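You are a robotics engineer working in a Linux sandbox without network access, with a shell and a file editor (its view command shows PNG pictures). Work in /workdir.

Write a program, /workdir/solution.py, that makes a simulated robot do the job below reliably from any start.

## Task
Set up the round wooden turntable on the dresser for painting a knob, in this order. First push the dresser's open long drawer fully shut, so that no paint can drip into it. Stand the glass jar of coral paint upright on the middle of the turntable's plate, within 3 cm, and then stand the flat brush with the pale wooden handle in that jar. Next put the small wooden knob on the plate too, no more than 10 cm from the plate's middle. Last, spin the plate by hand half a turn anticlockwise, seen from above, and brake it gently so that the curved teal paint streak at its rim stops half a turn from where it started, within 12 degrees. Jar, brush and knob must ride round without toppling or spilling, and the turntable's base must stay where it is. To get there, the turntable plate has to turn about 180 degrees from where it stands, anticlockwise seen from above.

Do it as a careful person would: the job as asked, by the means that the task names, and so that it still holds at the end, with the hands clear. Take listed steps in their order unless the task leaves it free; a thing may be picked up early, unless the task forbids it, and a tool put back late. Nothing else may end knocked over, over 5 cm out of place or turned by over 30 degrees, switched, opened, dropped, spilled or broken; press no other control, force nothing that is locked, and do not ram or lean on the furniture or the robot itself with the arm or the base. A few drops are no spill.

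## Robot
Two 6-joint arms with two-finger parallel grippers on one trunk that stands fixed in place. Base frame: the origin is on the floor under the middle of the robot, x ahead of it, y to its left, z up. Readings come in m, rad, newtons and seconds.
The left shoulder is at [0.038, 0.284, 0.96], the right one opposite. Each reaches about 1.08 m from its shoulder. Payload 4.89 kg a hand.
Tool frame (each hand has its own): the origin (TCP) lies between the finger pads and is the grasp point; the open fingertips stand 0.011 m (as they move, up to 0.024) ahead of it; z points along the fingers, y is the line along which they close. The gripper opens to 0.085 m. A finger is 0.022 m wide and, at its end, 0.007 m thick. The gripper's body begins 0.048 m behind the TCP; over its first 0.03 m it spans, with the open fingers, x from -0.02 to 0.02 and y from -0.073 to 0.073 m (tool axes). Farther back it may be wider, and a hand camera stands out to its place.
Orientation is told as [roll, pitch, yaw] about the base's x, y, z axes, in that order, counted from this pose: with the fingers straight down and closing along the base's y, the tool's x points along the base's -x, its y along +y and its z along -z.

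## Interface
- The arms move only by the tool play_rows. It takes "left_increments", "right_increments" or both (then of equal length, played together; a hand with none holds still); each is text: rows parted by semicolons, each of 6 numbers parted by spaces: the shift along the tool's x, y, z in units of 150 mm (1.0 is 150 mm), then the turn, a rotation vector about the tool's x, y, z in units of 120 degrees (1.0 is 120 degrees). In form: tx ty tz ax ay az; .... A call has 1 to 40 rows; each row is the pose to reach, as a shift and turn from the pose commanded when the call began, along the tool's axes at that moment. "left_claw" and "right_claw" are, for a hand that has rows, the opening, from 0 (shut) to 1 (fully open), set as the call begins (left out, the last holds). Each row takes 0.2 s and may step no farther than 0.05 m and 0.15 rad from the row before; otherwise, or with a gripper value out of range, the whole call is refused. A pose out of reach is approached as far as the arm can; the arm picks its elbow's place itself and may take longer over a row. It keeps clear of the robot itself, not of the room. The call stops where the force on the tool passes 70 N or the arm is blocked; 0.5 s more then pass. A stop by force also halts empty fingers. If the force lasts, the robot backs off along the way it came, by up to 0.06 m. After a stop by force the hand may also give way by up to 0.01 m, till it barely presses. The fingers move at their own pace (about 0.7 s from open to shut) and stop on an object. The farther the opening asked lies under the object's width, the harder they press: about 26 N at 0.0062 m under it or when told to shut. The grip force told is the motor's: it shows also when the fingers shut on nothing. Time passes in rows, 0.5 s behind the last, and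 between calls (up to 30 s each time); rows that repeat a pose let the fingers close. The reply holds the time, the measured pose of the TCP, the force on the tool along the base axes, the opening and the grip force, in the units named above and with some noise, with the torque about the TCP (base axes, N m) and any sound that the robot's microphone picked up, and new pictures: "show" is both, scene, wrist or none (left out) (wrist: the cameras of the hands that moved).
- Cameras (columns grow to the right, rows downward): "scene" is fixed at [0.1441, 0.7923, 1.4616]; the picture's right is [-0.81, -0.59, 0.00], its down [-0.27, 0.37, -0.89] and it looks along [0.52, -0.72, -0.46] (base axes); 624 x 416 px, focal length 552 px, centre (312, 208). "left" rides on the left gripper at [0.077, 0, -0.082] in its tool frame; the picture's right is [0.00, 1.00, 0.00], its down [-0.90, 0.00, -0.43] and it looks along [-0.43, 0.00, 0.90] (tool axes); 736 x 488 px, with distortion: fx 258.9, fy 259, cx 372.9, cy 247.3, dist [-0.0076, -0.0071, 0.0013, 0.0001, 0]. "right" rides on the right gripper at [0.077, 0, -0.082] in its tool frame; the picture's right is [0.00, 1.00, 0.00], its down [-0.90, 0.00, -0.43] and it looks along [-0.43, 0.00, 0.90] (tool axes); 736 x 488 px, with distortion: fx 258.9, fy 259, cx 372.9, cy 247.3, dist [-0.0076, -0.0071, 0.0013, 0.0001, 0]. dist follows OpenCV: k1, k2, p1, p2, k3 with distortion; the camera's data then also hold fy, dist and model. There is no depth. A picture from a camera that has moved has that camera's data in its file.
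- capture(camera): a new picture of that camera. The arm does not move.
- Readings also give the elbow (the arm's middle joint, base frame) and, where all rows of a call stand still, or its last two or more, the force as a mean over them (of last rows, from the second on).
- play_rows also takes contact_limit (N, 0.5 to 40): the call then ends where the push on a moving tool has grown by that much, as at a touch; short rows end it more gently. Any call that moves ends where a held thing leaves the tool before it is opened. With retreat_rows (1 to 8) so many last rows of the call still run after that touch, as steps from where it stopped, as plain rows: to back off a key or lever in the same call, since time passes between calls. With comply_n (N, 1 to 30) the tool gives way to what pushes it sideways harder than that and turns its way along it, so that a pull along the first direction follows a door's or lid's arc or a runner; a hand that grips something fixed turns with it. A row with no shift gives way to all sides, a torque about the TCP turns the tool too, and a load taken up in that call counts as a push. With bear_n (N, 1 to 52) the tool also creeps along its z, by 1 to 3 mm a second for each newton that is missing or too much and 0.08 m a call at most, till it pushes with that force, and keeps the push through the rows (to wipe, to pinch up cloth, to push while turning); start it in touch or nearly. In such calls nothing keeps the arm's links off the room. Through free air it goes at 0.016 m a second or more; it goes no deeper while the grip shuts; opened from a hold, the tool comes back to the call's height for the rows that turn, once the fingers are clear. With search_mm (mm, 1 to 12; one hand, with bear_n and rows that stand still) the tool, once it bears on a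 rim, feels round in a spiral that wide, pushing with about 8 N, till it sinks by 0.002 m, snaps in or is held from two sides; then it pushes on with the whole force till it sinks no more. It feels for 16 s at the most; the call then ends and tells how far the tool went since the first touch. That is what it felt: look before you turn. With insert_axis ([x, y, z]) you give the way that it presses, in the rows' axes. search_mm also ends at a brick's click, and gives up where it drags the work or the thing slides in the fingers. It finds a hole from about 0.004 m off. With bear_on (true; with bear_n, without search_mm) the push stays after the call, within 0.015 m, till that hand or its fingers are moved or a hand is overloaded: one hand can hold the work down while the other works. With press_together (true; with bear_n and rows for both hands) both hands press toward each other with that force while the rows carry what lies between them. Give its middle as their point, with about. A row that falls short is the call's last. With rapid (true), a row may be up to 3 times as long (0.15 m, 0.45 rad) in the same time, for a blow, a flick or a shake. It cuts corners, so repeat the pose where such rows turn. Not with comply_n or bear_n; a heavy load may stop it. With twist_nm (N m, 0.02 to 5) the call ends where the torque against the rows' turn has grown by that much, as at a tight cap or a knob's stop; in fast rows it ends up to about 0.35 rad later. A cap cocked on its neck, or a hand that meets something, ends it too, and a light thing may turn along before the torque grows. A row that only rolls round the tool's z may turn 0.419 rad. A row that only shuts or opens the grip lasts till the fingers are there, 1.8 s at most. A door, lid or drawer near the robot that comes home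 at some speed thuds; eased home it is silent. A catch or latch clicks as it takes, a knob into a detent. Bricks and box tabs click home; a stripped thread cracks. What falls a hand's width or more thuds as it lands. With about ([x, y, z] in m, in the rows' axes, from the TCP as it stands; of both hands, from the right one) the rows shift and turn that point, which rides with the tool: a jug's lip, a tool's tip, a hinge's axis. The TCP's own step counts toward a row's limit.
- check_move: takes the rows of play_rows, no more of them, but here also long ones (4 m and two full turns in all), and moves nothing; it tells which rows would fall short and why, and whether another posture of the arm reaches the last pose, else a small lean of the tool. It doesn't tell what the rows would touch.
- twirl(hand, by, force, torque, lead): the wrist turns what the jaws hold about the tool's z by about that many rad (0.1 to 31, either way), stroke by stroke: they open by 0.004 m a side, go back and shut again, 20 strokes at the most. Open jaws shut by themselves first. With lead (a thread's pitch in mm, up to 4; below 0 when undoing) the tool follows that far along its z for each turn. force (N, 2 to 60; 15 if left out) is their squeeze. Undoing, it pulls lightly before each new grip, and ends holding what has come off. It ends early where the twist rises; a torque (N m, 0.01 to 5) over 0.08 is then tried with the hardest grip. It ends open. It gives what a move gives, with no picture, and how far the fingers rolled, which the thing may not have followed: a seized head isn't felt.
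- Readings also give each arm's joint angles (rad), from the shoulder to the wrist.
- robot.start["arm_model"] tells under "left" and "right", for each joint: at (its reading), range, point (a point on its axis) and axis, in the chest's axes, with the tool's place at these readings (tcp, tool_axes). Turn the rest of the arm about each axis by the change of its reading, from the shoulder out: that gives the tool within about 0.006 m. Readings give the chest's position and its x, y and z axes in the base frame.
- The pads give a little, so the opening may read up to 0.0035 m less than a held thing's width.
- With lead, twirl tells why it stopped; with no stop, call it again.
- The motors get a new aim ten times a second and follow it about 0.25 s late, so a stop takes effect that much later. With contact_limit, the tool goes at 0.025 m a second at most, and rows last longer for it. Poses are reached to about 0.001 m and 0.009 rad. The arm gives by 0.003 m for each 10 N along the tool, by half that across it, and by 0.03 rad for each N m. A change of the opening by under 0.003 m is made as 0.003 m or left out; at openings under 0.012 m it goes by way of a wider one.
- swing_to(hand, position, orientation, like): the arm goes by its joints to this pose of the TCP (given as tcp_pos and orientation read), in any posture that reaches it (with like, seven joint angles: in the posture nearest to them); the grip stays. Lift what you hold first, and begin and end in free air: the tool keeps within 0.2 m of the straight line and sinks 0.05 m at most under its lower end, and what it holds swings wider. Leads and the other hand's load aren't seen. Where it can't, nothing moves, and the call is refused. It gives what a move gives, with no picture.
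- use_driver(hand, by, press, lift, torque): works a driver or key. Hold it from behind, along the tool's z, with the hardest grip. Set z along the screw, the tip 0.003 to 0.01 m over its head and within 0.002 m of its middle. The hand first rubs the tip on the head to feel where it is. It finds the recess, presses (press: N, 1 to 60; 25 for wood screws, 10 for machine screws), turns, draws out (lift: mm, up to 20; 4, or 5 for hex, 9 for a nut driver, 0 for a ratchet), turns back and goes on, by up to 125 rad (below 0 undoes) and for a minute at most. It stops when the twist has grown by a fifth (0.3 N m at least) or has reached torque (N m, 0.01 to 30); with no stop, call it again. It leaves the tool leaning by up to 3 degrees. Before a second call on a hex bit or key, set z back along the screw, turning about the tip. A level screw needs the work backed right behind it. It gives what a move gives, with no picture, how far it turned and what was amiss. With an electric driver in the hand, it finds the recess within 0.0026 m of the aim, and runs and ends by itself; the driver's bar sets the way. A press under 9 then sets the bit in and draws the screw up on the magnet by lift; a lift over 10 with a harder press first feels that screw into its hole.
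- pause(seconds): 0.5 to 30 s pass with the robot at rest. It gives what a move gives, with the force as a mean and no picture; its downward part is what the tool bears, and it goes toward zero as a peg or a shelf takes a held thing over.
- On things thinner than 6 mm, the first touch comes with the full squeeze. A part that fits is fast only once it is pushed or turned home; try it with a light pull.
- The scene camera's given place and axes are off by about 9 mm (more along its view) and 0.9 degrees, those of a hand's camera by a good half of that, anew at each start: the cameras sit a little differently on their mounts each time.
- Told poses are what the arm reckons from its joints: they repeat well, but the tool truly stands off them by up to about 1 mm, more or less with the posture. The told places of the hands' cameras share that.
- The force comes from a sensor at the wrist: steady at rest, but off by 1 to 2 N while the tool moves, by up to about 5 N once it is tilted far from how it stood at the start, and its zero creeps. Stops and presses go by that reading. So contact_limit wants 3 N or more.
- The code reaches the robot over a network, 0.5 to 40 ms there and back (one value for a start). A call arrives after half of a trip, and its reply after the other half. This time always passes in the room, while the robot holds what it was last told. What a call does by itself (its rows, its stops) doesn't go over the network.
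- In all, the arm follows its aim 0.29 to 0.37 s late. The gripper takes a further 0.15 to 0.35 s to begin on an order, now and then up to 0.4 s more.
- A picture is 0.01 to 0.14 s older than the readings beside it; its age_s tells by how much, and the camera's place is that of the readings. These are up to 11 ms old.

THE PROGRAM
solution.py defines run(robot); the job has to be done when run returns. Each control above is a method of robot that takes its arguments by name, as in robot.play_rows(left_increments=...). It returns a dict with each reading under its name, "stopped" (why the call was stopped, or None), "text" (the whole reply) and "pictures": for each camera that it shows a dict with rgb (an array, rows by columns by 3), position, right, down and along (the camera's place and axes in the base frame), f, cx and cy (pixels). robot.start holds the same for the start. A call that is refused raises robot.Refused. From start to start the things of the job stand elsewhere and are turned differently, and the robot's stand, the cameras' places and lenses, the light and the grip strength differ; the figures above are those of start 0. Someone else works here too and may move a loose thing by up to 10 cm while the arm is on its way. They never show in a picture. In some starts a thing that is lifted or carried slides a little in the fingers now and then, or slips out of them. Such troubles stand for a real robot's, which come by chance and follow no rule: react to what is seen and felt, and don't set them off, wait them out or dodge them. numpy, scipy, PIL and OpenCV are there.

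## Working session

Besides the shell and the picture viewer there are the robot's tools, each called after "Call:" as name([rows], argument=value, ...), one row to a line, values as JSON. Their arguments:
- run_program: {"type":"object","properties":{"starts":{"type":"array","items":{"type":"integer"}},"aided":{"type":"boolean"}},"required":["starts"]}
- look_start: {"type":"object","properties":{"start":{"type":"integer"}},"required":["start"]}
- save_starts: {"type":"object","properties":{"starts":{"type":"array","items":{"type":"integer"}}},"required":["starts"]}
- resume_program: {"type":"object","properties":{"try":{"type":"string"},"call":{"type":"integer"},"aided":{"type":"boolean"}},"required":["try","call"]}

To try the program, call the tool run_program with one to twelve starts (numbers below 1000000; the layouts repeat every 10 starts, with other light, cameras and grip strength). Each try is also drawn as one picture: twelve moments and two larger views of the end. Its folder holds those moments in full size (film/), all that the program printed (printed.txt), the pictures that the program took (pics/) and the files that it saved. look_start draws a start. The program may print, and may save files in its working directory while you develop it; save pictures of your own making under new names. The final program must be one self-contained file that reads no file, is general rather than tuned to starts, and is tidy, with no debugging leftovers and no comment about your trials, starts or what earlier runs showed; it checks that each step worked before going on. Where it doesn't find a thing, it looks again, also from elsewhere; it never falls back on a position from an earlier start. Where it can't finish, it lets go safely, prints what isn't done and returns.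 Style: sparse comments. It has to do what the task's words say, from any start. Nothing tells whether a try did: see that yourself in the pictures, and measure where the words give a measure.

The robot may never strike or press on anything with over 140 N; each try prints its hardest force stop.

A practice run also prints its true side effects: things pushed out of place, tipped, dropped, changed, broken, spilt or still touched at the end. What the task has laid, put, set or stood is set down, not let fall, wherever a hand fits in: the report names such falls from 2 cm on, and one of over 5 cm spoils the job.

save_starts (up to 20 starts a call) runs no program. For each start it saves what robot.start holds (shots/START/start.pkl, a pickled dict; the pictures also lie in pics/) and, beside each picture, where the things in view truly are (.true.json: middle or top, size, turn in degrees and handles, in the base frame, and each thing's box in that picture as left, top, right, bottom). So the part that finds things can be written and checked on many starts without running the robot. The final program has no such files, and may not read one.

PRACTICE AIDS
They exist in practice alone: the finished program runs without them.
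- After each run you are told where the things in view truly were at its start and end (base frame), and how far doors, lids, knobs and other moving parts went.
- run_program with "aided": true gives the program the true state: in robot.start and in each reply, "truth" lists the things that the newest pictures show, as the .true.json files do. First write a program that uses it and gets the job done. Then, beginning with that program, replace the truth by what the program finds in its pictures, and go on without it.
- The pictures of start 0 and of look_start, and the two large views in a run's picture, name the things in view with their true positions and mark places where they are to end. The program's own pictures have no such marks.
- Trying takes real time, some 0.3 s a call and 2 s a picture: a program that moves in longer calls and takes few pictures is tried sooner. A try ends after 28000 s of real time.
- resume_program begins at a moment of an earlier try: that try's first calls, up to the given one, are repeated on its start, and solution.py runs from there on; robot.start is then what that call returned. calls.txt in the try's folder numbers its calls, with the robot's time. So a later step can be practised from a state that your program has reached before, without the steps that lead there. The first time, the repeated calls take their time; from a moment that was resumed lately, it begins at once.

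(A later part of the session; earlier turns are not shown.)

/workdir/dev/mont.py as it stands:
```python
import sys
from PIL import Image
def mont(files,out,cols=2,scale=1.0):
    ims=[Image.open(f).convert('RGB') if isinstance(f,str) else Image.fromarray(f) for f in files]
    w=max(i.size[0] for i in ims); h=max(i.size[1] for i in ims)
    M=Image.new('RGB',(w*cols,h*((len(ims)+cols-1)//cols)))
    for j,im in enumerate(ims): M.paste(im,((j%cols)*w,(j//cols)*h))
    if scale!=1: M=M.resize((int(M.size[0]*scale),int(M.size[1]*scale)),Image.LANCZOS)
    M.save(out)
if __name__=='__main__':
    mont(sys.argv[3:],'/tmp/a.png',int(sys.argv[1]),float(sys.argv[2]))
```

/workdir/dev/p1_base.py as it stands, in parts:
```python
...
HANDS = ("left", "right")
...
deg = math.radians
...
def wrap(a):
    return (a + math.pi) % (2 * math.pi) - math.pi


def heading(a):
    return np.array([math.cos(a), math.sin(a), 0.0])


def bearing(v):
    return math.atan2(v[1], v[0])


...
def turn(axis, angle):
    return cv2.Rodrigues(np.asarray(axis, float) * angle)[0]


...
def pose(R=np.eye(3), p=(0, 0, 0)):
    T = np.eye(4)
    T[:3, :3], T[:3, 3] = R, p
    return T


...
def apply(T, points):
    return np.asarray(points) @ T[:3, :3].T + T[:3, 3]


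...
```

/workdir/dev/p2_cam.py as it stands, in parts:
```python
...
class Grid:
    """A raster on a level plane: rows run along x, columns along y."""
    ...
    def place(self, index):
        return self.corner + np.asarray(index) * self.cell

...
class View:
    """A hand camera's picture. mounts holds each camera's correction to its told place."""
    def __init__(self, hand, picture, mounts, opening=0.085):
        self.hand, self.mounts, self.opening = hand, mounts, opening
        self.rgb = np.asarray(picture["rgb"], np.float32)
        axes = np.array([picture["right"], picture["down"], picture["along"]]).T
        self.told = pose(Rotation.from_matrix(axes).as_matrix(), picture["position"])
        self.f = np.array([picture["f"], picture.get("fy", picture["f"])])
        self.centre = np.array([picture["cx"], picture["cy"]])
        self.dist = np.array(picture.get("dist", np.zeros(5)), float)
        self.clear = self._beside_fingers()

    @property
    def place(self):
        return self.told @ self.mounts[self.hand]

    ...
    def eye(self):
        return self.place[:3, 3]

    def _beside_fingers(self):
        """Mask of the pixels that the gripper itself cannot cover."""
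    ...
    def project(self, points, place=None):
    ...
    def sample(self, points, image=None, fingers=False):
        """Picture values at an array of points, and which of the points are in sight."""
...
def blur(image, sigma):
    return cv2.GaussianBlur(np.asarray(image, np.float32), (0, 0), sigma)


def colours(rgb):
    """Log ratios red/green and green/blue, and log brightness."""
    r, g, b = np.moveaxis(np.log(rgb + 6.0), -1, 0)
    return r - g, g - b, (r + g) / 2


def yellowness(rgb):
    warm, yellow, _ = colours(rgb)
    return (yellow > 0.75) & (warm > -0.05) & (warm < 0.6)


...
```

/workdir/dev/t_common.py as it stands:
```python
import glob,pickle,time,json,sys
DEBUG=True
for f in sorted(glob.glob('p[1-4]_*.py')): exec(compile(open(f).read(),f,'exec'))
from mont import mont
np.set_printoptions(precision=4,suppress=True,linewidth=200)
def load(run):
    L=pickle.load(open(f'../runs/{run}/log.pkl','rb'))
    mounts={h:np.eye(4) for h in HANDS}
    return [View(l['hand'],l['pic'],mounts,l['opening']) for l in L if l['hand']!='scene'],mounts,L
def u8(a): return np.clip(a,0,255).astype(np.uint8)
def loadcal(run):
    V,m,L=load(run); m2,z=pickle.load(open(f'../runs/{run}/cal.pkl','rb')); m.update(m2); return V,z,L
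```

```bash
cd /workdir; head -24 runs/006_start4/printed.txt | cut -c1-200; cd dev; python3 -c "
import pickle; from mont import mont
L=pickle.load(open('../runs/006_start4/log.pkl','rb'))
print([(i,l['hand'][0],l['tag']) for i,l in enumerate(L)])
mont([L[i]['pic']['rgb'] for i in (0,2,3,7,8,9,13,14)],'/tmp/a.png',2,0.85)"
```

```text
down left 9.7 p [0.6773, 0.3879, 0.9819] F [0.1, 0.0, -0.2] M [0.02, -0.03, 0.0] open 0.0304 0.1 err [ 0.0001 -0.     -0.0001]
closed left 11.2 p [0.6769, 0.3879, 0.9823] F [-1.1, 0.0, 1.0] M [-0.13, 0.1, -0.11] open 0.0056 27.0 err [-0.0003 -0.      0.0003]
   TRUTH [('mixing jar', [0.674, 0.349, 0.948], 0, 132.0, None)]
lifted left 12.9 p [0.6775, 0.3878, 1.0371] F [0.0, 0.0, -3.9] M [0.14, -0.04, -0.03] open 0.0056 27.1 err [ 0.0003 -0.0001  0.0001]
   TRUTH [('mixing jar', [0.675, 0.349, 1.002], 1, 132.0, None)]
over left 17.6 p [0.7301, 0.0822, 1.0368] F [0.1, 0.2, -3.4] M [0.1, -0.07, -0.02] open 0.0056 26.7 err [ 0.     -0.0001 -0.0002]
   TRUTH [('mixing jar', [0.711, 0.049, 1.001], 1, 105.0, None)]
STOP stopped in row 12 (left hand): the force on the tool changed by as muc
set left 20.6 p [0.7306, 0.0822, 1.019] F [0.3, -0.2, -2.6] M [0.16, -0.04, 0.0] open 0.0056 27.0 err [ 0.0005 -0.0001 -0.    ]
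opened left 21.8 p [0.7305, 0.0822, 1.0191] F [-0.3, -0.2, 0.4] M [0.07, -0.06, 0.0] open 0.0301 0.0 err [ 0.0004 -0.0001  0.0001]
   TRUTH [('mixing jar', [0.711, 0.049, 0.984], 0, 105.0, None), ('turntable plate', [0.71, 0.05, 0.933], None, None, 0.2)]
STOP stopped in row 15 (right hand): the force on the tool changed by as mu
touch right 34.9 p [0.6616, -0.1455, 0.9292] F [1.5, -0.8, 1.9] M [0.06, 0.25, 0.07] open 0.0455 0.0 err [ 0.0006  0.0005 -0.0001]
closed right 37.0 p [0.6615, -0.1455, 0.9324] F [1.1, -0.7, 1.0] M [0.08, 0.19, 0.06] open 0.0259 27.5 err [0.0005 0.0005 0.0001]
   TRUTH [('flat brush', [0.713, -0.146, 0.913], 0, -1.0, None)]
lifted right 40.7 p [0.661, -0.1467, 1.1824] F [1.6, -0.9, -0.1] M [0.09, 0.26, 0.06] open 0.0259 28.2 err [ 0.     -0.0007  0.0001]
   TRUTH [('flat brush', [0.712, -0.147, 1.163], 0, -1.0, None)]
over right 47.4 p [0.7079, 0.0423, 1.2279] F [0.5, -1.5, 0.1] M [0.01, 0.06, 0.12] open 0.0259 28.0 err [ 0.0004 -0.0008  0.0009]
   TRUTH [('flat brush', [0.714, 0.061, 1.176], 90, 127.0, None)]
leaned right 51.2 p [0.6952, 0.0067, 1.1094] F [0.7, -1.5, 0.7] M [-0.13, 0.1, 0.15] open 0.0259 27.5 err [ 0.0007 -0.0008 -0.0002]
STOP stopped in row 9 (right hand): the force on the tool changed by as muc
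in right 53.8 p [0.6946, 0.0067, 1.0958] F [1.2, -1.0, 2.0] M [-0.11, 0.05, 0.15] open 0.0259 27.7 err [ 0.0001 -0.0008 -0.0001]
   TRUTH [('mixing jar', [0.711, 0.049, 0.984], 0, 105.0, None), ('flat brush', [0.705, 0.037, 1.051], 104, 73.0, None)]
opened right 55.1 p [0.6955, 0.0073, 1.0958] F [0.5, -1.2, 1.3] M [-0.15, 0.1, 0.12] open 0.0504 0.0 err [ 0.001  -0.0002 -0.0001]
[(0, 'l', 'jar above'), (1, 'l', 'jar at'), (2, 'l', 'jar held'), (3, 'r', 'jar over'), (4, 'l', 'jar set'), (5, 'r', 'brush above'), (6, 'r', 'brush gripped'), (7, 'r', 'brush held'), (8, 'r', 'brush over'), (9, 'l', 'brush over'), (10, 'l', 'brush in'), (11, 'l', 'brush free'), (12, 'r', 'brush free'), (13, 'r', 'brush free'), (14, 'r', 'end')]
```

View /tmp/a.png

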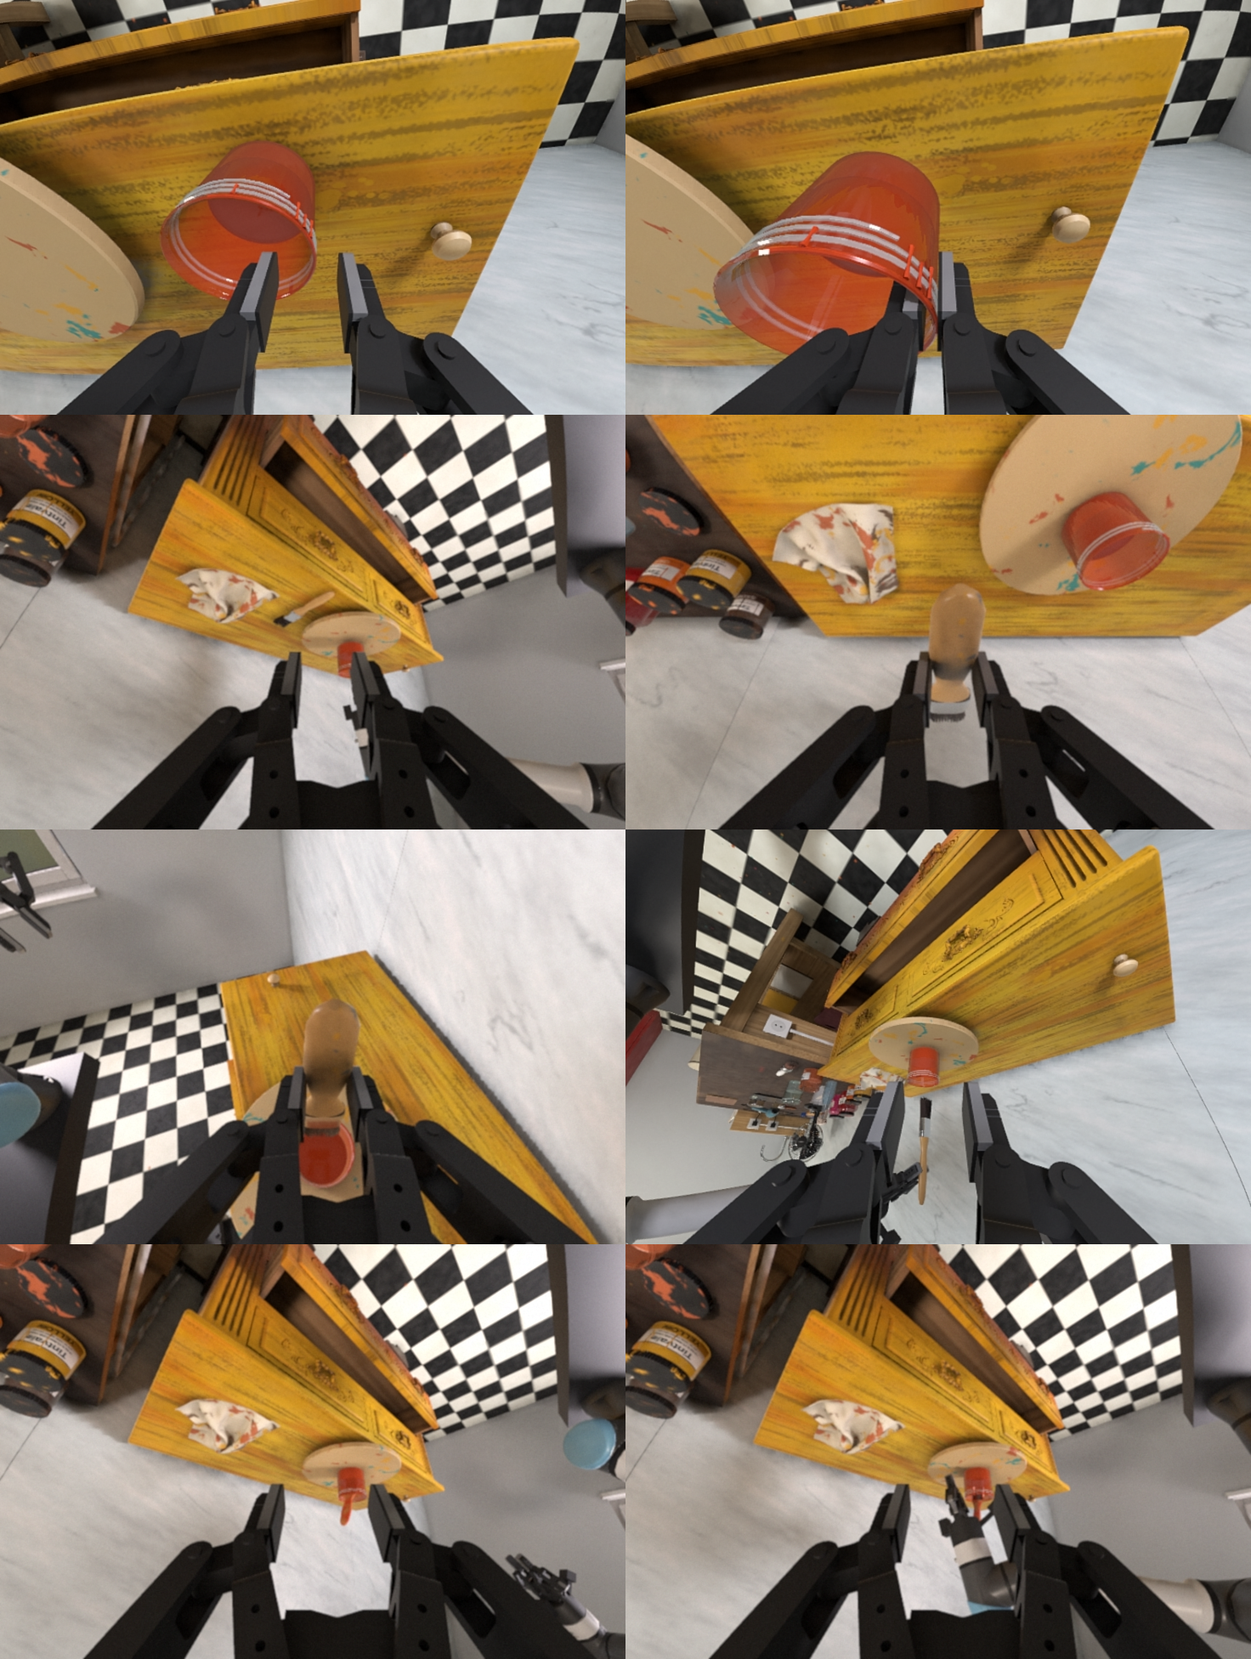

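```bash
cd /workdir/dev
python3 -c "
import pickle,cv2; from mont import mont
L=pickle.load(open('../runs/006_start4/log.pkl','rb'))
import numpy as np
from PIL import Image
import glob
f=sorted(glob.glob('../runs/006_start4/film/*')); print(f)
ims=[cv2.resize(L[i]['pic']['rgb'][220:400,270:450],None,fx=2.5,fy=2.5,interpolation=cv2.INTER_CUBIC) for i in (10,11,13)]
ims+=[cv2.resize(L[12]['pic']['rgb'][38:488,140:590],None,fx=1,fy=1)]
for k in (-5,-3): ims+=[cv2.resize(np.array(Image.open(f[k]).convert('RGB'))[60:285,200:425],None,fx=2,fy=2)]
mont(ims,'/tmp/a.png',3)"
```

```text
['../runs/006_start4/film/00_0s.png', '../runs/006_start4/film/01_11s.png', '../runs/006_start4/film/02_18s.png', '../runs/006_start4/film/03_27s.png', '../runs/006_start4/film/04_37s.png', '../runs/006_start4/film/05_47s.png', '../runs/006_start4/film/06_54s.png', '../runs/006_start4/film/07_62s.png', '../runs/006_start4/film/08_68s.png', '../runs/006_start4/film/09_76s.png', '../runs/006_start4/film/10_86s.png', '../runs/006_start4/film/11_90s.png']
```

View /tmp/a.png

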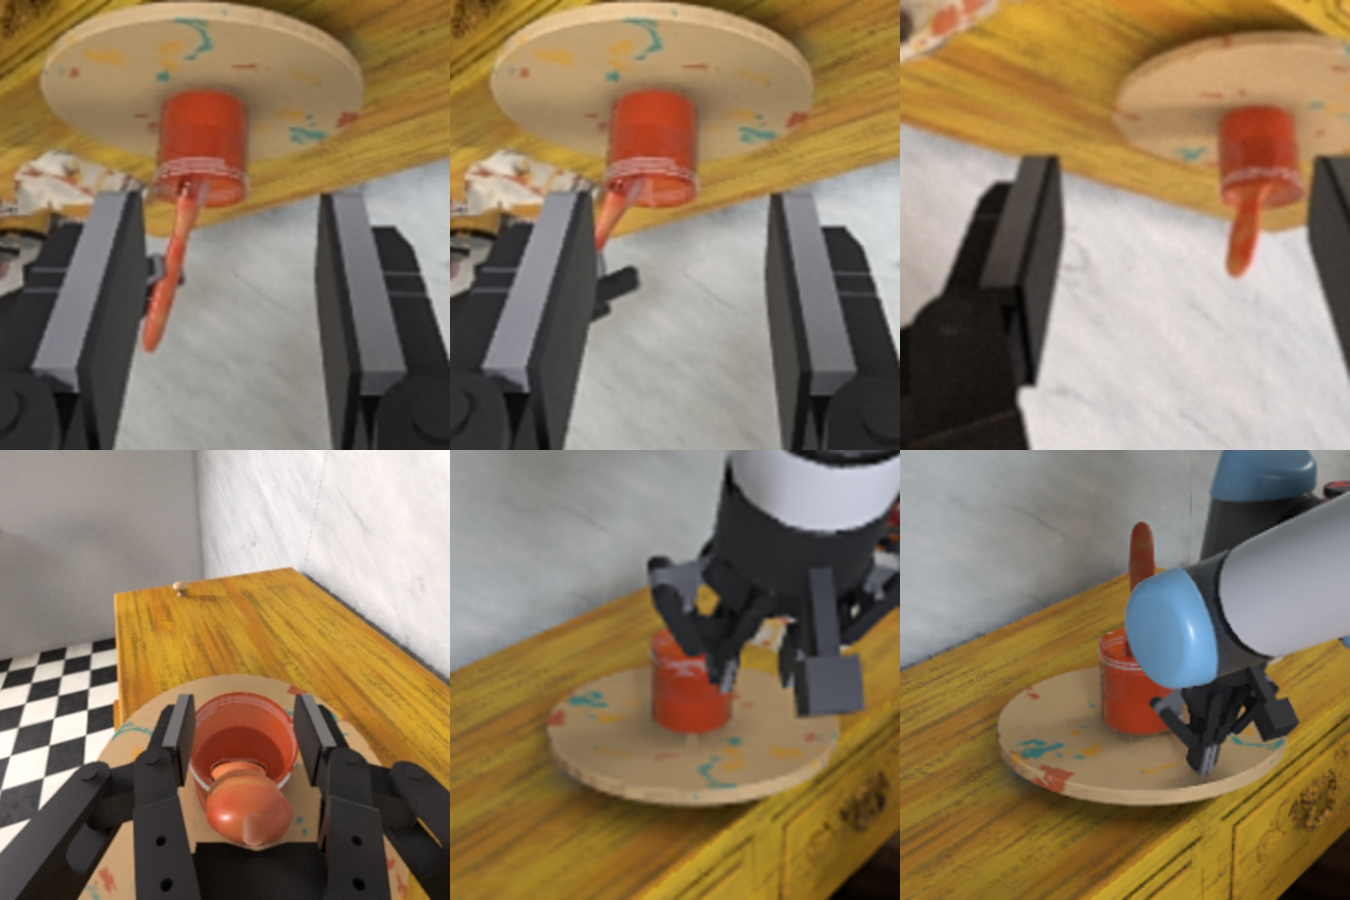

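```bash
cd /workdir/dev
cat > t_col.py <<'EOF'
exec(open('t_common.py').read())
np.set_printoptions(precision=2,suppress=True,linewidth=220)
def st(v,P):
    rgb,seen=v.sample(P)
    if seen.sum()<3: return np.full(3,np.nan)
    return np.median(np.array(colours(rgb[seen])),1)
rng=np.random.default_rng(0)
rows=[]
for i in range(20):
    s=pickle.load(open(f'../shots/{i}/start.pkl','rb')); T={t['name']:t for t in json.load(open(f'../shots/{i}/pics/000_left.true.json'))['things']}
    c=np.array(T['turntable']['top'])
    for h in HANDS:
        v=View(h,s['pictures'][h],{h:np.eye(4)})
        top=st(v,c*[1,1,0]+np.c_[rng.uniform(-0.08,0.1,200),rng.uniform(-0.4,0.4,200),np.full(200,0.905)])
        top=st(v,c*[1,1,0]+np.c_[rng.uniform(-0.08,0.0,200),rng.uniform(0.17,0.4,200)*rng.choice([-1,1],200),np.full(200,0.905)])
        pl=st(v,c+np.c_[rng.uniform(-0.09,0.09,(200,2)),np.zeros(200)])
        jar=st(v,T['mixing jar']['centre']+rng.uniform(-0.02,0.02,(50,3))) if 'mixing jar' in T else np.full(3,np.nan)
        rows.append(np.r_[top,pl,jar])
rows=np.array(rows); print('top, plate, jar'); print(np.nanpercentile(rows,[0,10,50,90,100],axis=0))
print('plate-top',np.nanpercentile(rows[:,3:6]-rows[:,:3],[0,10,50,90,100],axis=0).T)
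for run,i in [('003_start4',4),('004_start1',1),('004_start5',5),('004_start16',16),('004_start7',7)]:
    V,z,L=loadcal(run); T={t['name']:t for t in json.load(open(f'../shots/{i}/pics/000_left.true.json'))['things']}
    c=np.array(T['turntable']['top']); B=pose(turn(Z,deg(T['flat brush']['yaw'])),T['flat brush']['centre'])
    for h in HANDS:
        out=[]
        for v in V:
            if v.hand!=h: continue
            u=rng.uniform(-1,1,(100,3))
            top=c*[1,1,0]+np.c_[rng.uniform(-0.08,0.3,200),rng.uniform(-0.45,0.45,200),np.full(200,0.905)]
            out.append([st(v,top),st(v,c+u*[.09,.09,0]),st(v,T['mixing jar']['centre']+u*0.02),st(v,np.array(T['wooden knob']['centre'])+[0,0,0.012]+u*[.008,.008,0]),
              st(v,apply(B,u*[.03,.005,0]+[-.05,0,.006])),st(v,apply(B,u*[.012,.01,0]+[.04,0,.006])),st(v,apply(B,u*[.012,.01,0]+[.082,0,.006]))])
        print(run,h[0],*np.nanmedian(out,0))
EOF
python3 t_col.py 2>/dev/null
```

```text
top, plate, jar
[[0.18 1.02 4.82 0.04 0.25 4.9  0.69 0.19 4.43]
 [0.23 1.04 4.88 0.12 0.29 4.97 0.72 0.21 4.49]
 [0.27 1.09 4.97 0.17 0.32 5.08 0.79 0.3  4.64]
 [0.3  1.14 5.11 0.19 0.36 5.24 0.91 0.51 4.72]
 [0.35 1.15 5.19 0.21 0.39 5.3  0.92 0.62 4.73]]
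plate-top [[-0.22 -0.12 -0.1  -0.09 -0.08]
 [-0.9  -0.79 -0.77 -0.74 -0.71]
 [ 0.03  0.08  0.11  0.16  0.25]]
003_start4 l [0.25 0.92 4.92] [0.16 0.32 5.01] [0.84 0.31 4.37] [0.18 0.31 4.95] [0.25 0.44 5.  ] [-0.01  0.02  4.91] [0.15 0.09 3.64]
003_start4 r [0.28 0.86 5.13] [0.21 0.33 5.2 ] [0.98 0.73 4.52] [0.81 0.41 4.64] [0.29 0.48 5.22] [0.02 0.02 5.08] [0.22 0.12 3.75]
004_start1 l [0.26 0.95 4.69] [0.17 0.31 4.84] [0.78 0.34 4.48] [0.18 0.33 4.7 ] [0.23 0.4  4.69] [-0.02  0.03  4.74] [0.13 0.11 3.58]
004_start1 r [0.23 0.96 4.95] [0.16 0.31 5.04] [0.77 0.38 4.49] [0.17 0.31 4.95] [0.25 0.42 4.84] [-0.03  0.03  4.93] [0.16 0.11 3.45]
004_start5 l [0.23 0.92 5.05] [0.15 0.28 5.14] [0.84 0.37 4.72] [0.18 0.31 4.96] [0.2  0.36 5.13] [-0.02 -0.01  5.04] [0.1  0.03 3.71]
004_start5 r [0.24 0.91 5.12] [0.19 0.31 5.14] [0.74 0.29 4.67] [0.21 0.35 5.07] [0.24 0.4  5.16] [0.01 0.02 5.09] [0.16 0.06 3.97]
004_start16 l [0.26 0.97 4.83] [0.18 0.31 4.97] [0.75 0.24 4.46] [0.19 0.32 4.87] [0.26 0.41 4.66] [-0.    0.03  4.85] [0.17 0.11 3.53]
004_start16 r [0.25 0.99 4.94] [0.17 0.33 5.02] [0.68 0.25 4.49] [0.18 0.29 5.03] [0.26 0.41 4.74] [-0.02  0.02  4.95] [0.16 0.11 3.47]
004_start7 l [0.22 0.95 4.78] [0.14 0.28 4.88] [0.8  0.27 4.55] [0.14 0.26 4.88] [0.22 0.39 4.79] [-0.04 -0.01  4.76] [0.13 0.21 4.24]
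004_start7 r [0.24 0.95 5.02] [0.16 0.3  5.11] [0.7  0.23 4.66] [0.09 0.13 5.15] [0.26 0.43 5.01] [-0.02 -0.01  5.06] [0.19 0.13 3.56]
```

```bash
cd /workdir/dev; python3 - <<'EOF'
s=open('p2_cam.py').read()
s=s.replace("        self.clear = self._beside_fingers()\n","        self.clear = self._beside_fingers()\n        self.classes = None\n")
open('p2_cam.py','w').write(s)
EOF
cat > p3_see.py <<'EOF'


# ---------------------------------------------------------------- finding things

PLATE_RADIUS, PLATE_RISE, PLATE_THICK = 0.150, 0.036, 0.016
JAR_RADIUS, JAR_HEIGHT, JAR_FLOOR = 0.042, 0.085, 0.007
KNOB_RADIUS, KNOB_HEIGHT = 0.017, 0.030
BRUSH_HALF, BRUSH_THICK = 0.107, 0.016


def round_shape(*levels, count=24):
    return np.array([r * heading(a) + [0, 0, z] for r, z in levels
                     for a in np.arange(count) * 2 * math.pi / count])


def flat_shape(*stations):
    """Stations along x, each with its half width and half thickness."""
    return np.array([(x, w * c, t * s) for x, w, t in stations
                     for c, s in ((1, .3), (.7, 1), (-.7, 1), (-1, .3), (-1, -.3), (-.7, -1), (.7, -1), (1, -.3))])


# Convex parts with their colours. Jar and knob have their origin at the foot, the brush in its
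# middle with x toward the bristles.
PLATE = [(round_shape((PLATE_RADIUS, -PLATE_THICK), (PLATE_RADIUS - 0.001, 0), count=60), "tan")]
JAR = [(round_shape((0.036, 0.001), (0.040, 0.007), (0.0405, JAR_HEIGHT - 0.001), count=36), "coral")]
KNOB = [(round_shape((0.011, 0.001), (KNOB_RADIUS, 0.022), (0.015, 0.027), (0.009, KNOB_HEIGHT)), "tan")]
BRUSH = [(flat_shape((-0.107, .004, .003), (-0.097, .010, .005), (-0.055, .013, .007), (-0.008, .0105, .006)), "tan"),
         (flat_shape((-0.007, .0105, .006), (0.019, .017, .007)), "tan"),
         (flat_shape((0.021, .018, .007), (0.061, .018, .007)), "grey"),
         (flat_shape((0.063, .018, .006), (0.105, .0205, .005)), "dark")]


def ramp(x, zero, one):
    return np.clip((x - zero) / (one - zero), 0, 1)


def classes(view):
    """How far each pixel belongs to each colour class, from 0 to 1."""
    if view.classes is None:
        rgb = blur(view.rgb, 0.6)
        warm, yellow, light = colours(rgb)
        wood = yellowness(rgb)
        if wood.mean() > 0.01:
            warm = warm - np.clip(np.median(warm[wood]) - 0.25, -0.1, 0.1)
        light = light - (np.median(light[wood]) if wood.mean() > 0.01 else np.percentile(light, 75))
        lit, red, top = ramp(light, -1.0, -0.65), ramp(warm, 0.44, 0.62), ramp(yellow, 0.50, 0.74)
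        coral = red * ramp(light, -1.5, -1.1)
        view.classes = {
            "yellow": top * (1 - red),
            "coral": cv2.morphologyEx(coral, cv2.MORPH_CLOSE, np.ones((5, 5))),
            "tan": (1 - top) * ramp(yellow, 0.08, 0.18) * ramp(warm, 0.0, 0.08) * (1 - red) * lit,
            "grey": ramp(yellow, 0.35, 0.15) * ramp(warm, 0.18, 0.08) * lit,
            "dark": (1 - lit) * (1 - top),
            "teal": ramp(warm, -0.1, -0.4) * ramp(light, -1.5, -1.1),
        }
    return view.classes


def outline(view, points):
    return cv2.convexHull(view.project(points).astype(np.float32))[:, 0]


def unhidden(view, covers):
    """Mask of the pixels behind neither the gripper nor one of the given point sets."""
    mask = view.clear.astype(np.uint8)
    for points in covers:
        if view.project(points).min() > -999:
            cv2.fillConvexPoly(mask, np.round(outline(view, points)).astype(np.int32), 0)
    return cv2.erode(mask, np.ones((3, 3))).astype(np.float32)


def chart(views, grid, z, colour, covers=()):
    """A colour's evidence (-1 to 1) on a level plane, and how many pictures see each cell."""
    total, count = np.zeros(grid.shape, np.float32), np.zeros(grid.shape, np.float32)
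    for v in views:
        both, seen = v.sample(grid.points(z), np.dstack([classes(v)[colour], unhidden(v, covers)]))
        weight = both[..., 1] * seen
        total += (2 * both[..., 0] - 1) * weight
        count += weight
    return total / np.maximum(count, 1), count


def ring_mean(image, cell, inner, outer):
    n = int(outer / cell) + 1
    r = np.hypot(*np.mgrid[-n:n + 1, -n:n + 1]) * cell
    kernel = ((r >= inner) & (r <= outer)).astype(np.float32)
    return cv2.filter2D(image, -1, kernel / kernel.sum(), borderType=cv2.BORDER_CONSTANT)


def best_cell(grid, score):
    at = np.unravel_index(np.argmax(score), score.shape)
    return grid.place(at), score[at]


class Silhouette:
    """Scores poses of a shape by the colour evidence that its outline encloses in some pictures."""

    def __init__(self, shape, views, covers=()):
        self.shape, self.sums = shape, []
        for v in views:
            known = unhidden(v, covers)
            sums = {}
            for colour in {c for _, c in shape}:
                layers = np.dstack([(2 * classes(v)[colour] - 1) * known, known])
                sums[colour] = np.cumsum(np.pad(layers, ((1, 1), (1, 1), (0, 0))), 1)
            self.sums.append((v, sums))

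    def enclosed(self, T):
        """Sums of evidence, of pixels in sight and of all pixels (Green's theorem)."""
        total = np.zeros(3)
        for view, sums in self.sums:
            for points, colour in self.shape:
                a = outline(view, apply(T, points))
                if a.min() < -999:
                    continue
                edge = np.roll(a, -1, 0) - a
                n = int(np.clip(np.abs(edge[:, 1]).max() / 2, 2, 30))
                at = a[:, None] + edge[:, None] * ((np.arange(n) + 0.5) / n)[:, None]
                values = cv2.remap(sums[colour], (at + (0.5, 1)).astype(np.float32), None, cv2.INTER_LINEAR,
                                   borderMode=cv2.BORDER_REPLICATE)
                total += edge[:, 1] @ np.dstack([values, at[..., 0]]).mean(1)
        return total

    def fit(self, place, steps, rounds=5):
        """Pattern search over the arguments of place: pose, mean evidence and share in sight."""
        steps, x = np.array(steps, float), np.zeros(len(steps))
        moves = np.eye(len(x))
        moves = [*moves, *(a + s * b for a, b in itertools.combinations(moves, 2) for s in (1, -1))]
        best = self.enclosed(place(*x))
        for _ in range(rounds):
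            for _ in range(12):
                before = best
                for move in (s * m * steps for m in moves for s in (1, -1)):
                    trial = self.enclosed(place(*(x + move)))
                    if trial[0] > best[0]:
                        x, best = x + move, trial
                if best is before:
                    break
            steps /= 2
        return place(*x), best[0] / max(best[1], 1), best[1] / max(best[2], 1)


class Top:
    """The dresser's top: frame has its origin at the middle of the front edge, x toward the wall."""

    def __init__(self, frame, depth, width):
        self.frame, self.depth, self.width = frame, depth, width
        self.z = frame[2, 3]
        self.middle = apply(frame, [depth / 2, 0, 0])

    def inset(self, points):
        """How far points lie within the top's edges."""
        p = (np.asarray(points)[..., :2] - self.frame[:2, 3]) @ self.frame[:2, :2]
        return np.minimum(np.minimum(p[..., 0], self.depth - p[..., 0]), self.width / 2 - np.abs(p[..., 1]))

    def grid(self, cell):
        return Grid(self.middle, np.abs(self.frame[:2, :2]) @ [self.depth / 2, self.width / 2] + 0.03, cell)


def find_top(views, z):
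    grid = Grid((0.85, 0), (0.5, 0.8), 0.003)
    evidence, count = chart(views, grid, z, "yellow")
    labels, n = ndimage.label(ndimage.binary_opening((blur(evidence, 1) > 0.5) & (count >= 2), np.ones((5, 5))))
    if n == 0:
        return None
    xy = grid.xy[np.isin(labels, np.flatnonzero(np.bincount(labels.ravel())[1:] > 1500) + 1)]
    if len(xy) < 10000:
        return None
    columns = np.unique(xy[:, 1])
    backs = np.column_stack([[xy[xy[:, 1] == y, 0].max() for y in columns], columns]).astype(np.float32)
    along = cv2.fitLine(backs, cv2.DIST_WELSCH, 0.005, 1e-4, 1e-4)[:2, 0]
    R = turn(Z, math.atan(-along[0] / along[1]))
    p = xy @ R[:2, :2]

    def edges(axis):
        bands = np.round(p[:, 1 - axis] / 0.01)
        ends = np.array([[c.min(), c.max()] for c in (p[bands == b, axis] for b in np.unique(bands))])
        crowd = lambda e: e[np.argmax([(np.abs(e - v) < 0.005).sum() for v in e])]
        return crowd(ends[:, 0]) - 0.002, crowd(ends[:, 1]) + 0.002

    (front, back), (right, left) = edges(0), edges(1)
    return Top(pose(R, R @ [front, (left + right) / 2, z]), back - front, left - right)


def find_drawer(views, top):
    """Upper inner edge of an open drawer's front, as (x, z) in the top's frame, or None."""
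    xs, zs, ys = np.arange(-0.36, 0.06, 0.004), np.arange(-0.60, -0.08, 0.005), np.linspace(-0.3, 0.3, 21)
    x, z, y = np.meshgrid(xs, zs, ys, indexing="ij")
    points = apply(top.frame, np.stack([x, y, z], -1)).reshape(len(xs), -1, 3)
    total, count = 0, 0
    for v in views:
        values, seen = v.sample(points, np.dstack([classes(v)["yellow"], classes(v)["dark"]]))
        values, seen = values.reshape(x.shape + (2,)), seen.reshape(x.shape)
        mean = (values * seen[..., None]).sum(2) / np.maximum(seen.sum(2), 1)[..., None]
        contrast = mean[..., 0] - mean[..., 1]
        step = (sum(np.roll(contrast, k, 0) - np.roll(contrast, -k, 0) for k in (1, 2)) / 4).clip(0)
        step *= (seen.mean(2) > 0.3) & (np.roll(mean[..., 1], -2, 0) > 0.4)
        step[:2] = step[-2:] = 0
        total, count = total + step, count + (step > 0.3)
    i, k = np.unravel_index(np.argmax(total), total.shape)
    return np.array([xs[i], zs[k]]) if count[i, k] >= 2 else None


def find_plate(views, top, covers=()):
    grid, z = top.grid(0.004), top.z + PLATE_RISE
    tan = chart(views, grid, z, "tan", covers)[0]
    xy, _ = best_cell(grid, ring_mean(tan, grid.cell, 0.09, PLATE_RADIUS))
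    T, quality, share = Silhouette(PLATE, views, covers).fit(lambda x, y: pose(p=[*(xy + (x, y)), z]), (0.004, 0.004))
    return T[:3, 3] if quality > 0.5 and share > 0.35 else None


def find_jar(views, grid, z, allowed, covers=()):
    """Pose of the jar standing at height z within the allowed cells."""
    layers = [ring_mean(chart(views, grid, z + h, "coral", covers)[0], grid.cell, 0, 0.036) for h in (0.01, 0.04, 0.07)]
    xy, score = best_cell(grid, np.where(allowed, np.mean(layers, 0), -1))
    if score < 0.3:
        return None
    T, quality, share = Silhouette(JAR, views, covers).fit(lambda x, y: pose(p=[*(xy + (x, y)), z]), (0.004, 0.004))
    if DEBUG: print("   jar", score, quality, share)
    return T if quality > 0.7 and share > 0.55 else None


def find_knob(views, grid, z, allowed, covers=()):
    head = ring_mean(chart(views, grid, z + 0.024, "tan", covers)[0], grid.cell, 0, 0.014)
    around = ring_mean(chart(views, grid, z + 0.018, "yellow", covers)[0], grid.cell, 0.026, 0.036)
    xy, score = best_cell(grid, np.where(allowed, np.minimum(head, around + 0.3) + 0.2 * (head + around), -1))
    if score < 0.6:
        return None
    T, quality, share = Silhouette(KNOB, views, covers).fit(lambda x, y: pose(p=[*(xy + (x, y)), z]), (0.002, 0.002))
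    if DEBUG: print("   knob", score, quality, share)
    return T if quality > 0.4 and share > 0.6 else None


def find_brush(views, grid, z, allowed, covers=()):
    z += BRUSH_THICK / 2
    charts = {c: chart(views, grid, z + 0.003, c, covers)[0] for c in ("tan", "grey", "dark")}
    n = int(BRUSH_HALF / grid.cell) + 3
    best = -1, None, None
    for yaw in np.radians(np.arange(0, 360, 5)):
        score = 0
        for colour, evidence in charts.items():
            kernel = np.zeros((2 * n + 1, 2 * n + 1), np.float32)
            for points in (p for p, c in BRUSH if c == colour):
                corners = (points @ turn(Z, yaw).T)[:, [1, 0]] / grid.cell + n
                cv2.fillConvexPoly(kernel, cv2.convexHull(np.round(corners).astype(np.int32)), 1)
            score = score + cv2.filter2D(evidence, -1, kernel / (3 * kernel.sum()), borderType=cv2.BORDER_CONSTANT)
        xy, score = best_cell(grid, np.where(allowed, score, -1))
        best = max(best, (score, xy, yaw), key=lambda b: b[0])
    score, xy, yaw = best
    if score < 0.2:
        return None
    start = pose(turn(Z, yaw), [*xy, z])
    T, quality, share = Silhouette(BRUSH, views, covers).fit(
        lambda x, y, a: start @ pose(turn(Z, a), (x, y, 0)), (0.003, 0.002, 0.03))
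    if DEBUG: print("   brush", score, quality, share)
    return T if quality > 0.4 and share > 0.5 else None
EOF
cat > t_see.py <<'EOF'
exec(open('t_common.py').read())
DEBUG=False
def truth(i): return {t['name']:t for t in json.load(open(f'../shots/{i}/pics/000_left.true.json'))['things']}
for run,i in [('003_start4',4),('004_start1',1),('004_start5',5),('004_start16',16),('004_start7',7)]:
    V,z,L=loadcal(run); T=truth(i); t=time.time(); c=np.array(T['turntable']['top'])
    s=pickle.load(open(f'../shots/{i}/start.pkl','rb')); V0=[View(h,s['pictures'][h],V[0].mounts) for h in HANDS]
    S=V[:10]
    top=find_top(S,z); p=find_plate(S,top)
    print(run,'top',top.frame[:3,3]-c*[1,1,0],top.frame[1,0].round(4),round(top.depth,3),round(top.width,3),'plate',(p-c)*1000,'drawer',find_drawer(V0+S,top),find_drawer(S,top))
    g=top.grid(0.003); ok=top.inset(g.xy)>0; cov=[apply(pose(p=p),PLATE[0][0])]
    for name,f,key in (('mixing jar',find_jar,()),('wooden knob',find_knob,cov),('flat brush',find_brush,cov)):
        out=[]
        for vs in [S]+[[v] for v in V]:
            r=f(vs,g,z,ok,key)
            out.append('-' if r is None else '%.0f,%.0f'%tuple((r[:2,3]-T[name]['centre'][:2])*1000)+(',%.0fd'%math.degrees(wrap(bearing(r[:3,0])-deg(T[name]['yaw']))) if 'brush' in name else ''))
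        print('  ',name,' '.join(out))
    print('  ',time.time()-t)
EOF
python3 t_see.py
```

```text
003_start4 top [-0.1192 -0.0025  0.9036] 0.0004 0.469 1.033 plate [ 0.325   0.744  -1.3765] drawer [-0.02  -0.365] [-0.012 -0.45 ]
   mixing jar 1,2 - - - - 1,1 - 2,1 - - - - -
   wooden knob -1,1 1,3 -97,-657 - -92,-655 2,1 - 0,1 -97,-663 - -91,-658 0,2 -100,-657
   flat brush 2,1,0d 2,1,0d 2,1,0d 0,0,-1d 1,1,0d - 4,2,1d - 2,2,1d - 1,1,0d 3,-0,0d 1,1,0d
   14.982581853866577
004_start1 top [-0.1249 -0.0051  0.9037] 0.0175 0.464 1.028 plate [-0.0881  0.3785 -1.3163] drawer [-0.044 -0.225] [-0.04 -0.23]
   mixing jar - - - - - - - - - - - - - - - - -
   wooden knob - 2,-1 1,1 - 0,0 2,-2 - -0,0 - 0,-0 - 0,-1 0,3 - - 0,-1 0,1
   flat brush -1,2,-0d 1,-1,1d -2,2,-2d 1,-0,-1d - -119,-372,-71d - - -3,0,2d 1,0,0d -1,3,0d - -1,4,-0d - - 1,0,-0d -1,4,-0d
   20.96173095703125
004_start5 top [-0.1446 -0.0163  0.903 ] 0.0589 0.464 1.024 plate [-0.2892 -0.6913 -1.9788] drawer None None
   mixing jar - -11,3 -6,-6 - - - - - - - - - - - - - -
   wooden knob -0,1 -0,0 -1,1 0,0 - 2,-1 - -0,1 - 0,0 286,-440 0,0 - - - -0,0 284,-440
   flat brush 4,-2,-0d 4,-2,-3d 2,-2,-0d 5,-3,-1d - - 1,-3,0d 99,-26,-173d 3,-1,0d 6,-1,1d 4,-2,-1d 6,-2,-2d 2,-2,-1d - - 6,-2,-0d 2,-1,-1d
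   21.438173294067383
004_start16 top [-0.1159 -0.0015  0.9043] 0.0091 0.463 1.031 plate [ 0.8842  0.9251 -0.7422] drawer [-0.052 -0.23 ] [-0.032 -0.115]
   mixing jar - -1,-1 - - - - - - - -2,-0 - - - - - - -
   wooden knob 1,1 1,1 2,3 -0,0 52,-301 1,0 -2,-97 0,1 - 0,1 -116,-447 - 57,-327 1,-0 - 0,0 60,-322
   flat brush 1,2,0d 2,1,0d 3,4,-1d 0,1,0d - -44,-393,-83d -1,7,2d - 3,7,-0d - 2,5,0d -0,-2,-0d 1,5,1d - - 1,0,1d 1,4,1d
   19.10771656036377
004_start7 top [-0.1282 -0.0038  0.9029] 0.0317 0.467 1.04 plate [-2.1338  0.4067 -2.0578] drawer [-0.032 -0.25 ] [-0.024 -0.135]
   mixing jar - - - - - - - - - - - - - - - - -
   wooden knob -75,-629 2,1 -76,-637 -74,-629 -78,-637 -0,0 - -0,2 -73,-638 0,2 -74,-638 -71,-624 -74,-639 -0,2 - -1,2 -70,-634
   flat brush 0,-1,-1d 0,-4,0d 1,-0,-2d 0,-4,-0d -0,-1,-0d -51,-329,87d - - 0,1,-0d -165,668,80d 0,-1,-1d - -0,0,-0d - - -157,667,-78d -0,-0,-0d
   21.263137817382812
```

```bash
cd /workdir/dev; cat >> t_common.py <<'EOF'
def show(v):
    c=classes(v); col={'yellow':(110,110,0),'coral':(255,0,0),'tan':(255,200,200),'grey':(0,160,255),'dark':(120,0,160),'teal':(0,255,0)}
    return u8(sum(c[k][...,None]*np.array(col[k]) for k in col)*(0.4+0.6*v.clear[...,None]))
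def truth(i): return {t['name']:t for t in json.load(open(f'../shots/{i%10}/pics/000_left.true.json'))['things']}
EOF
cat > t_o.py <<'EOF'
exec(open('t_common.py').read())
ims=[]
for run,k in [('004_start1',0),('004_start7',14),('004_start7',1),]:
    V,z,L=loadcal(run); ims+=[u8(V[k].rgb),show(V[k])]
    top=find_top(V[:10],z); g=top.grid(0.003); find_jar([V[k]],g,z,top.inset(g.xy)>0)
mont(ims,'/tmp/a.png',2,0.9)
EOF
python3 t_o.py
```

```text
   jar 0.77522635 0.42859054381733436 0.9994624767918822
   jar 0.6631771 0.3755227408404831 1.0000030716579746
   jar 0.6067187 0.18683182425575393 0.9613787972432536
```

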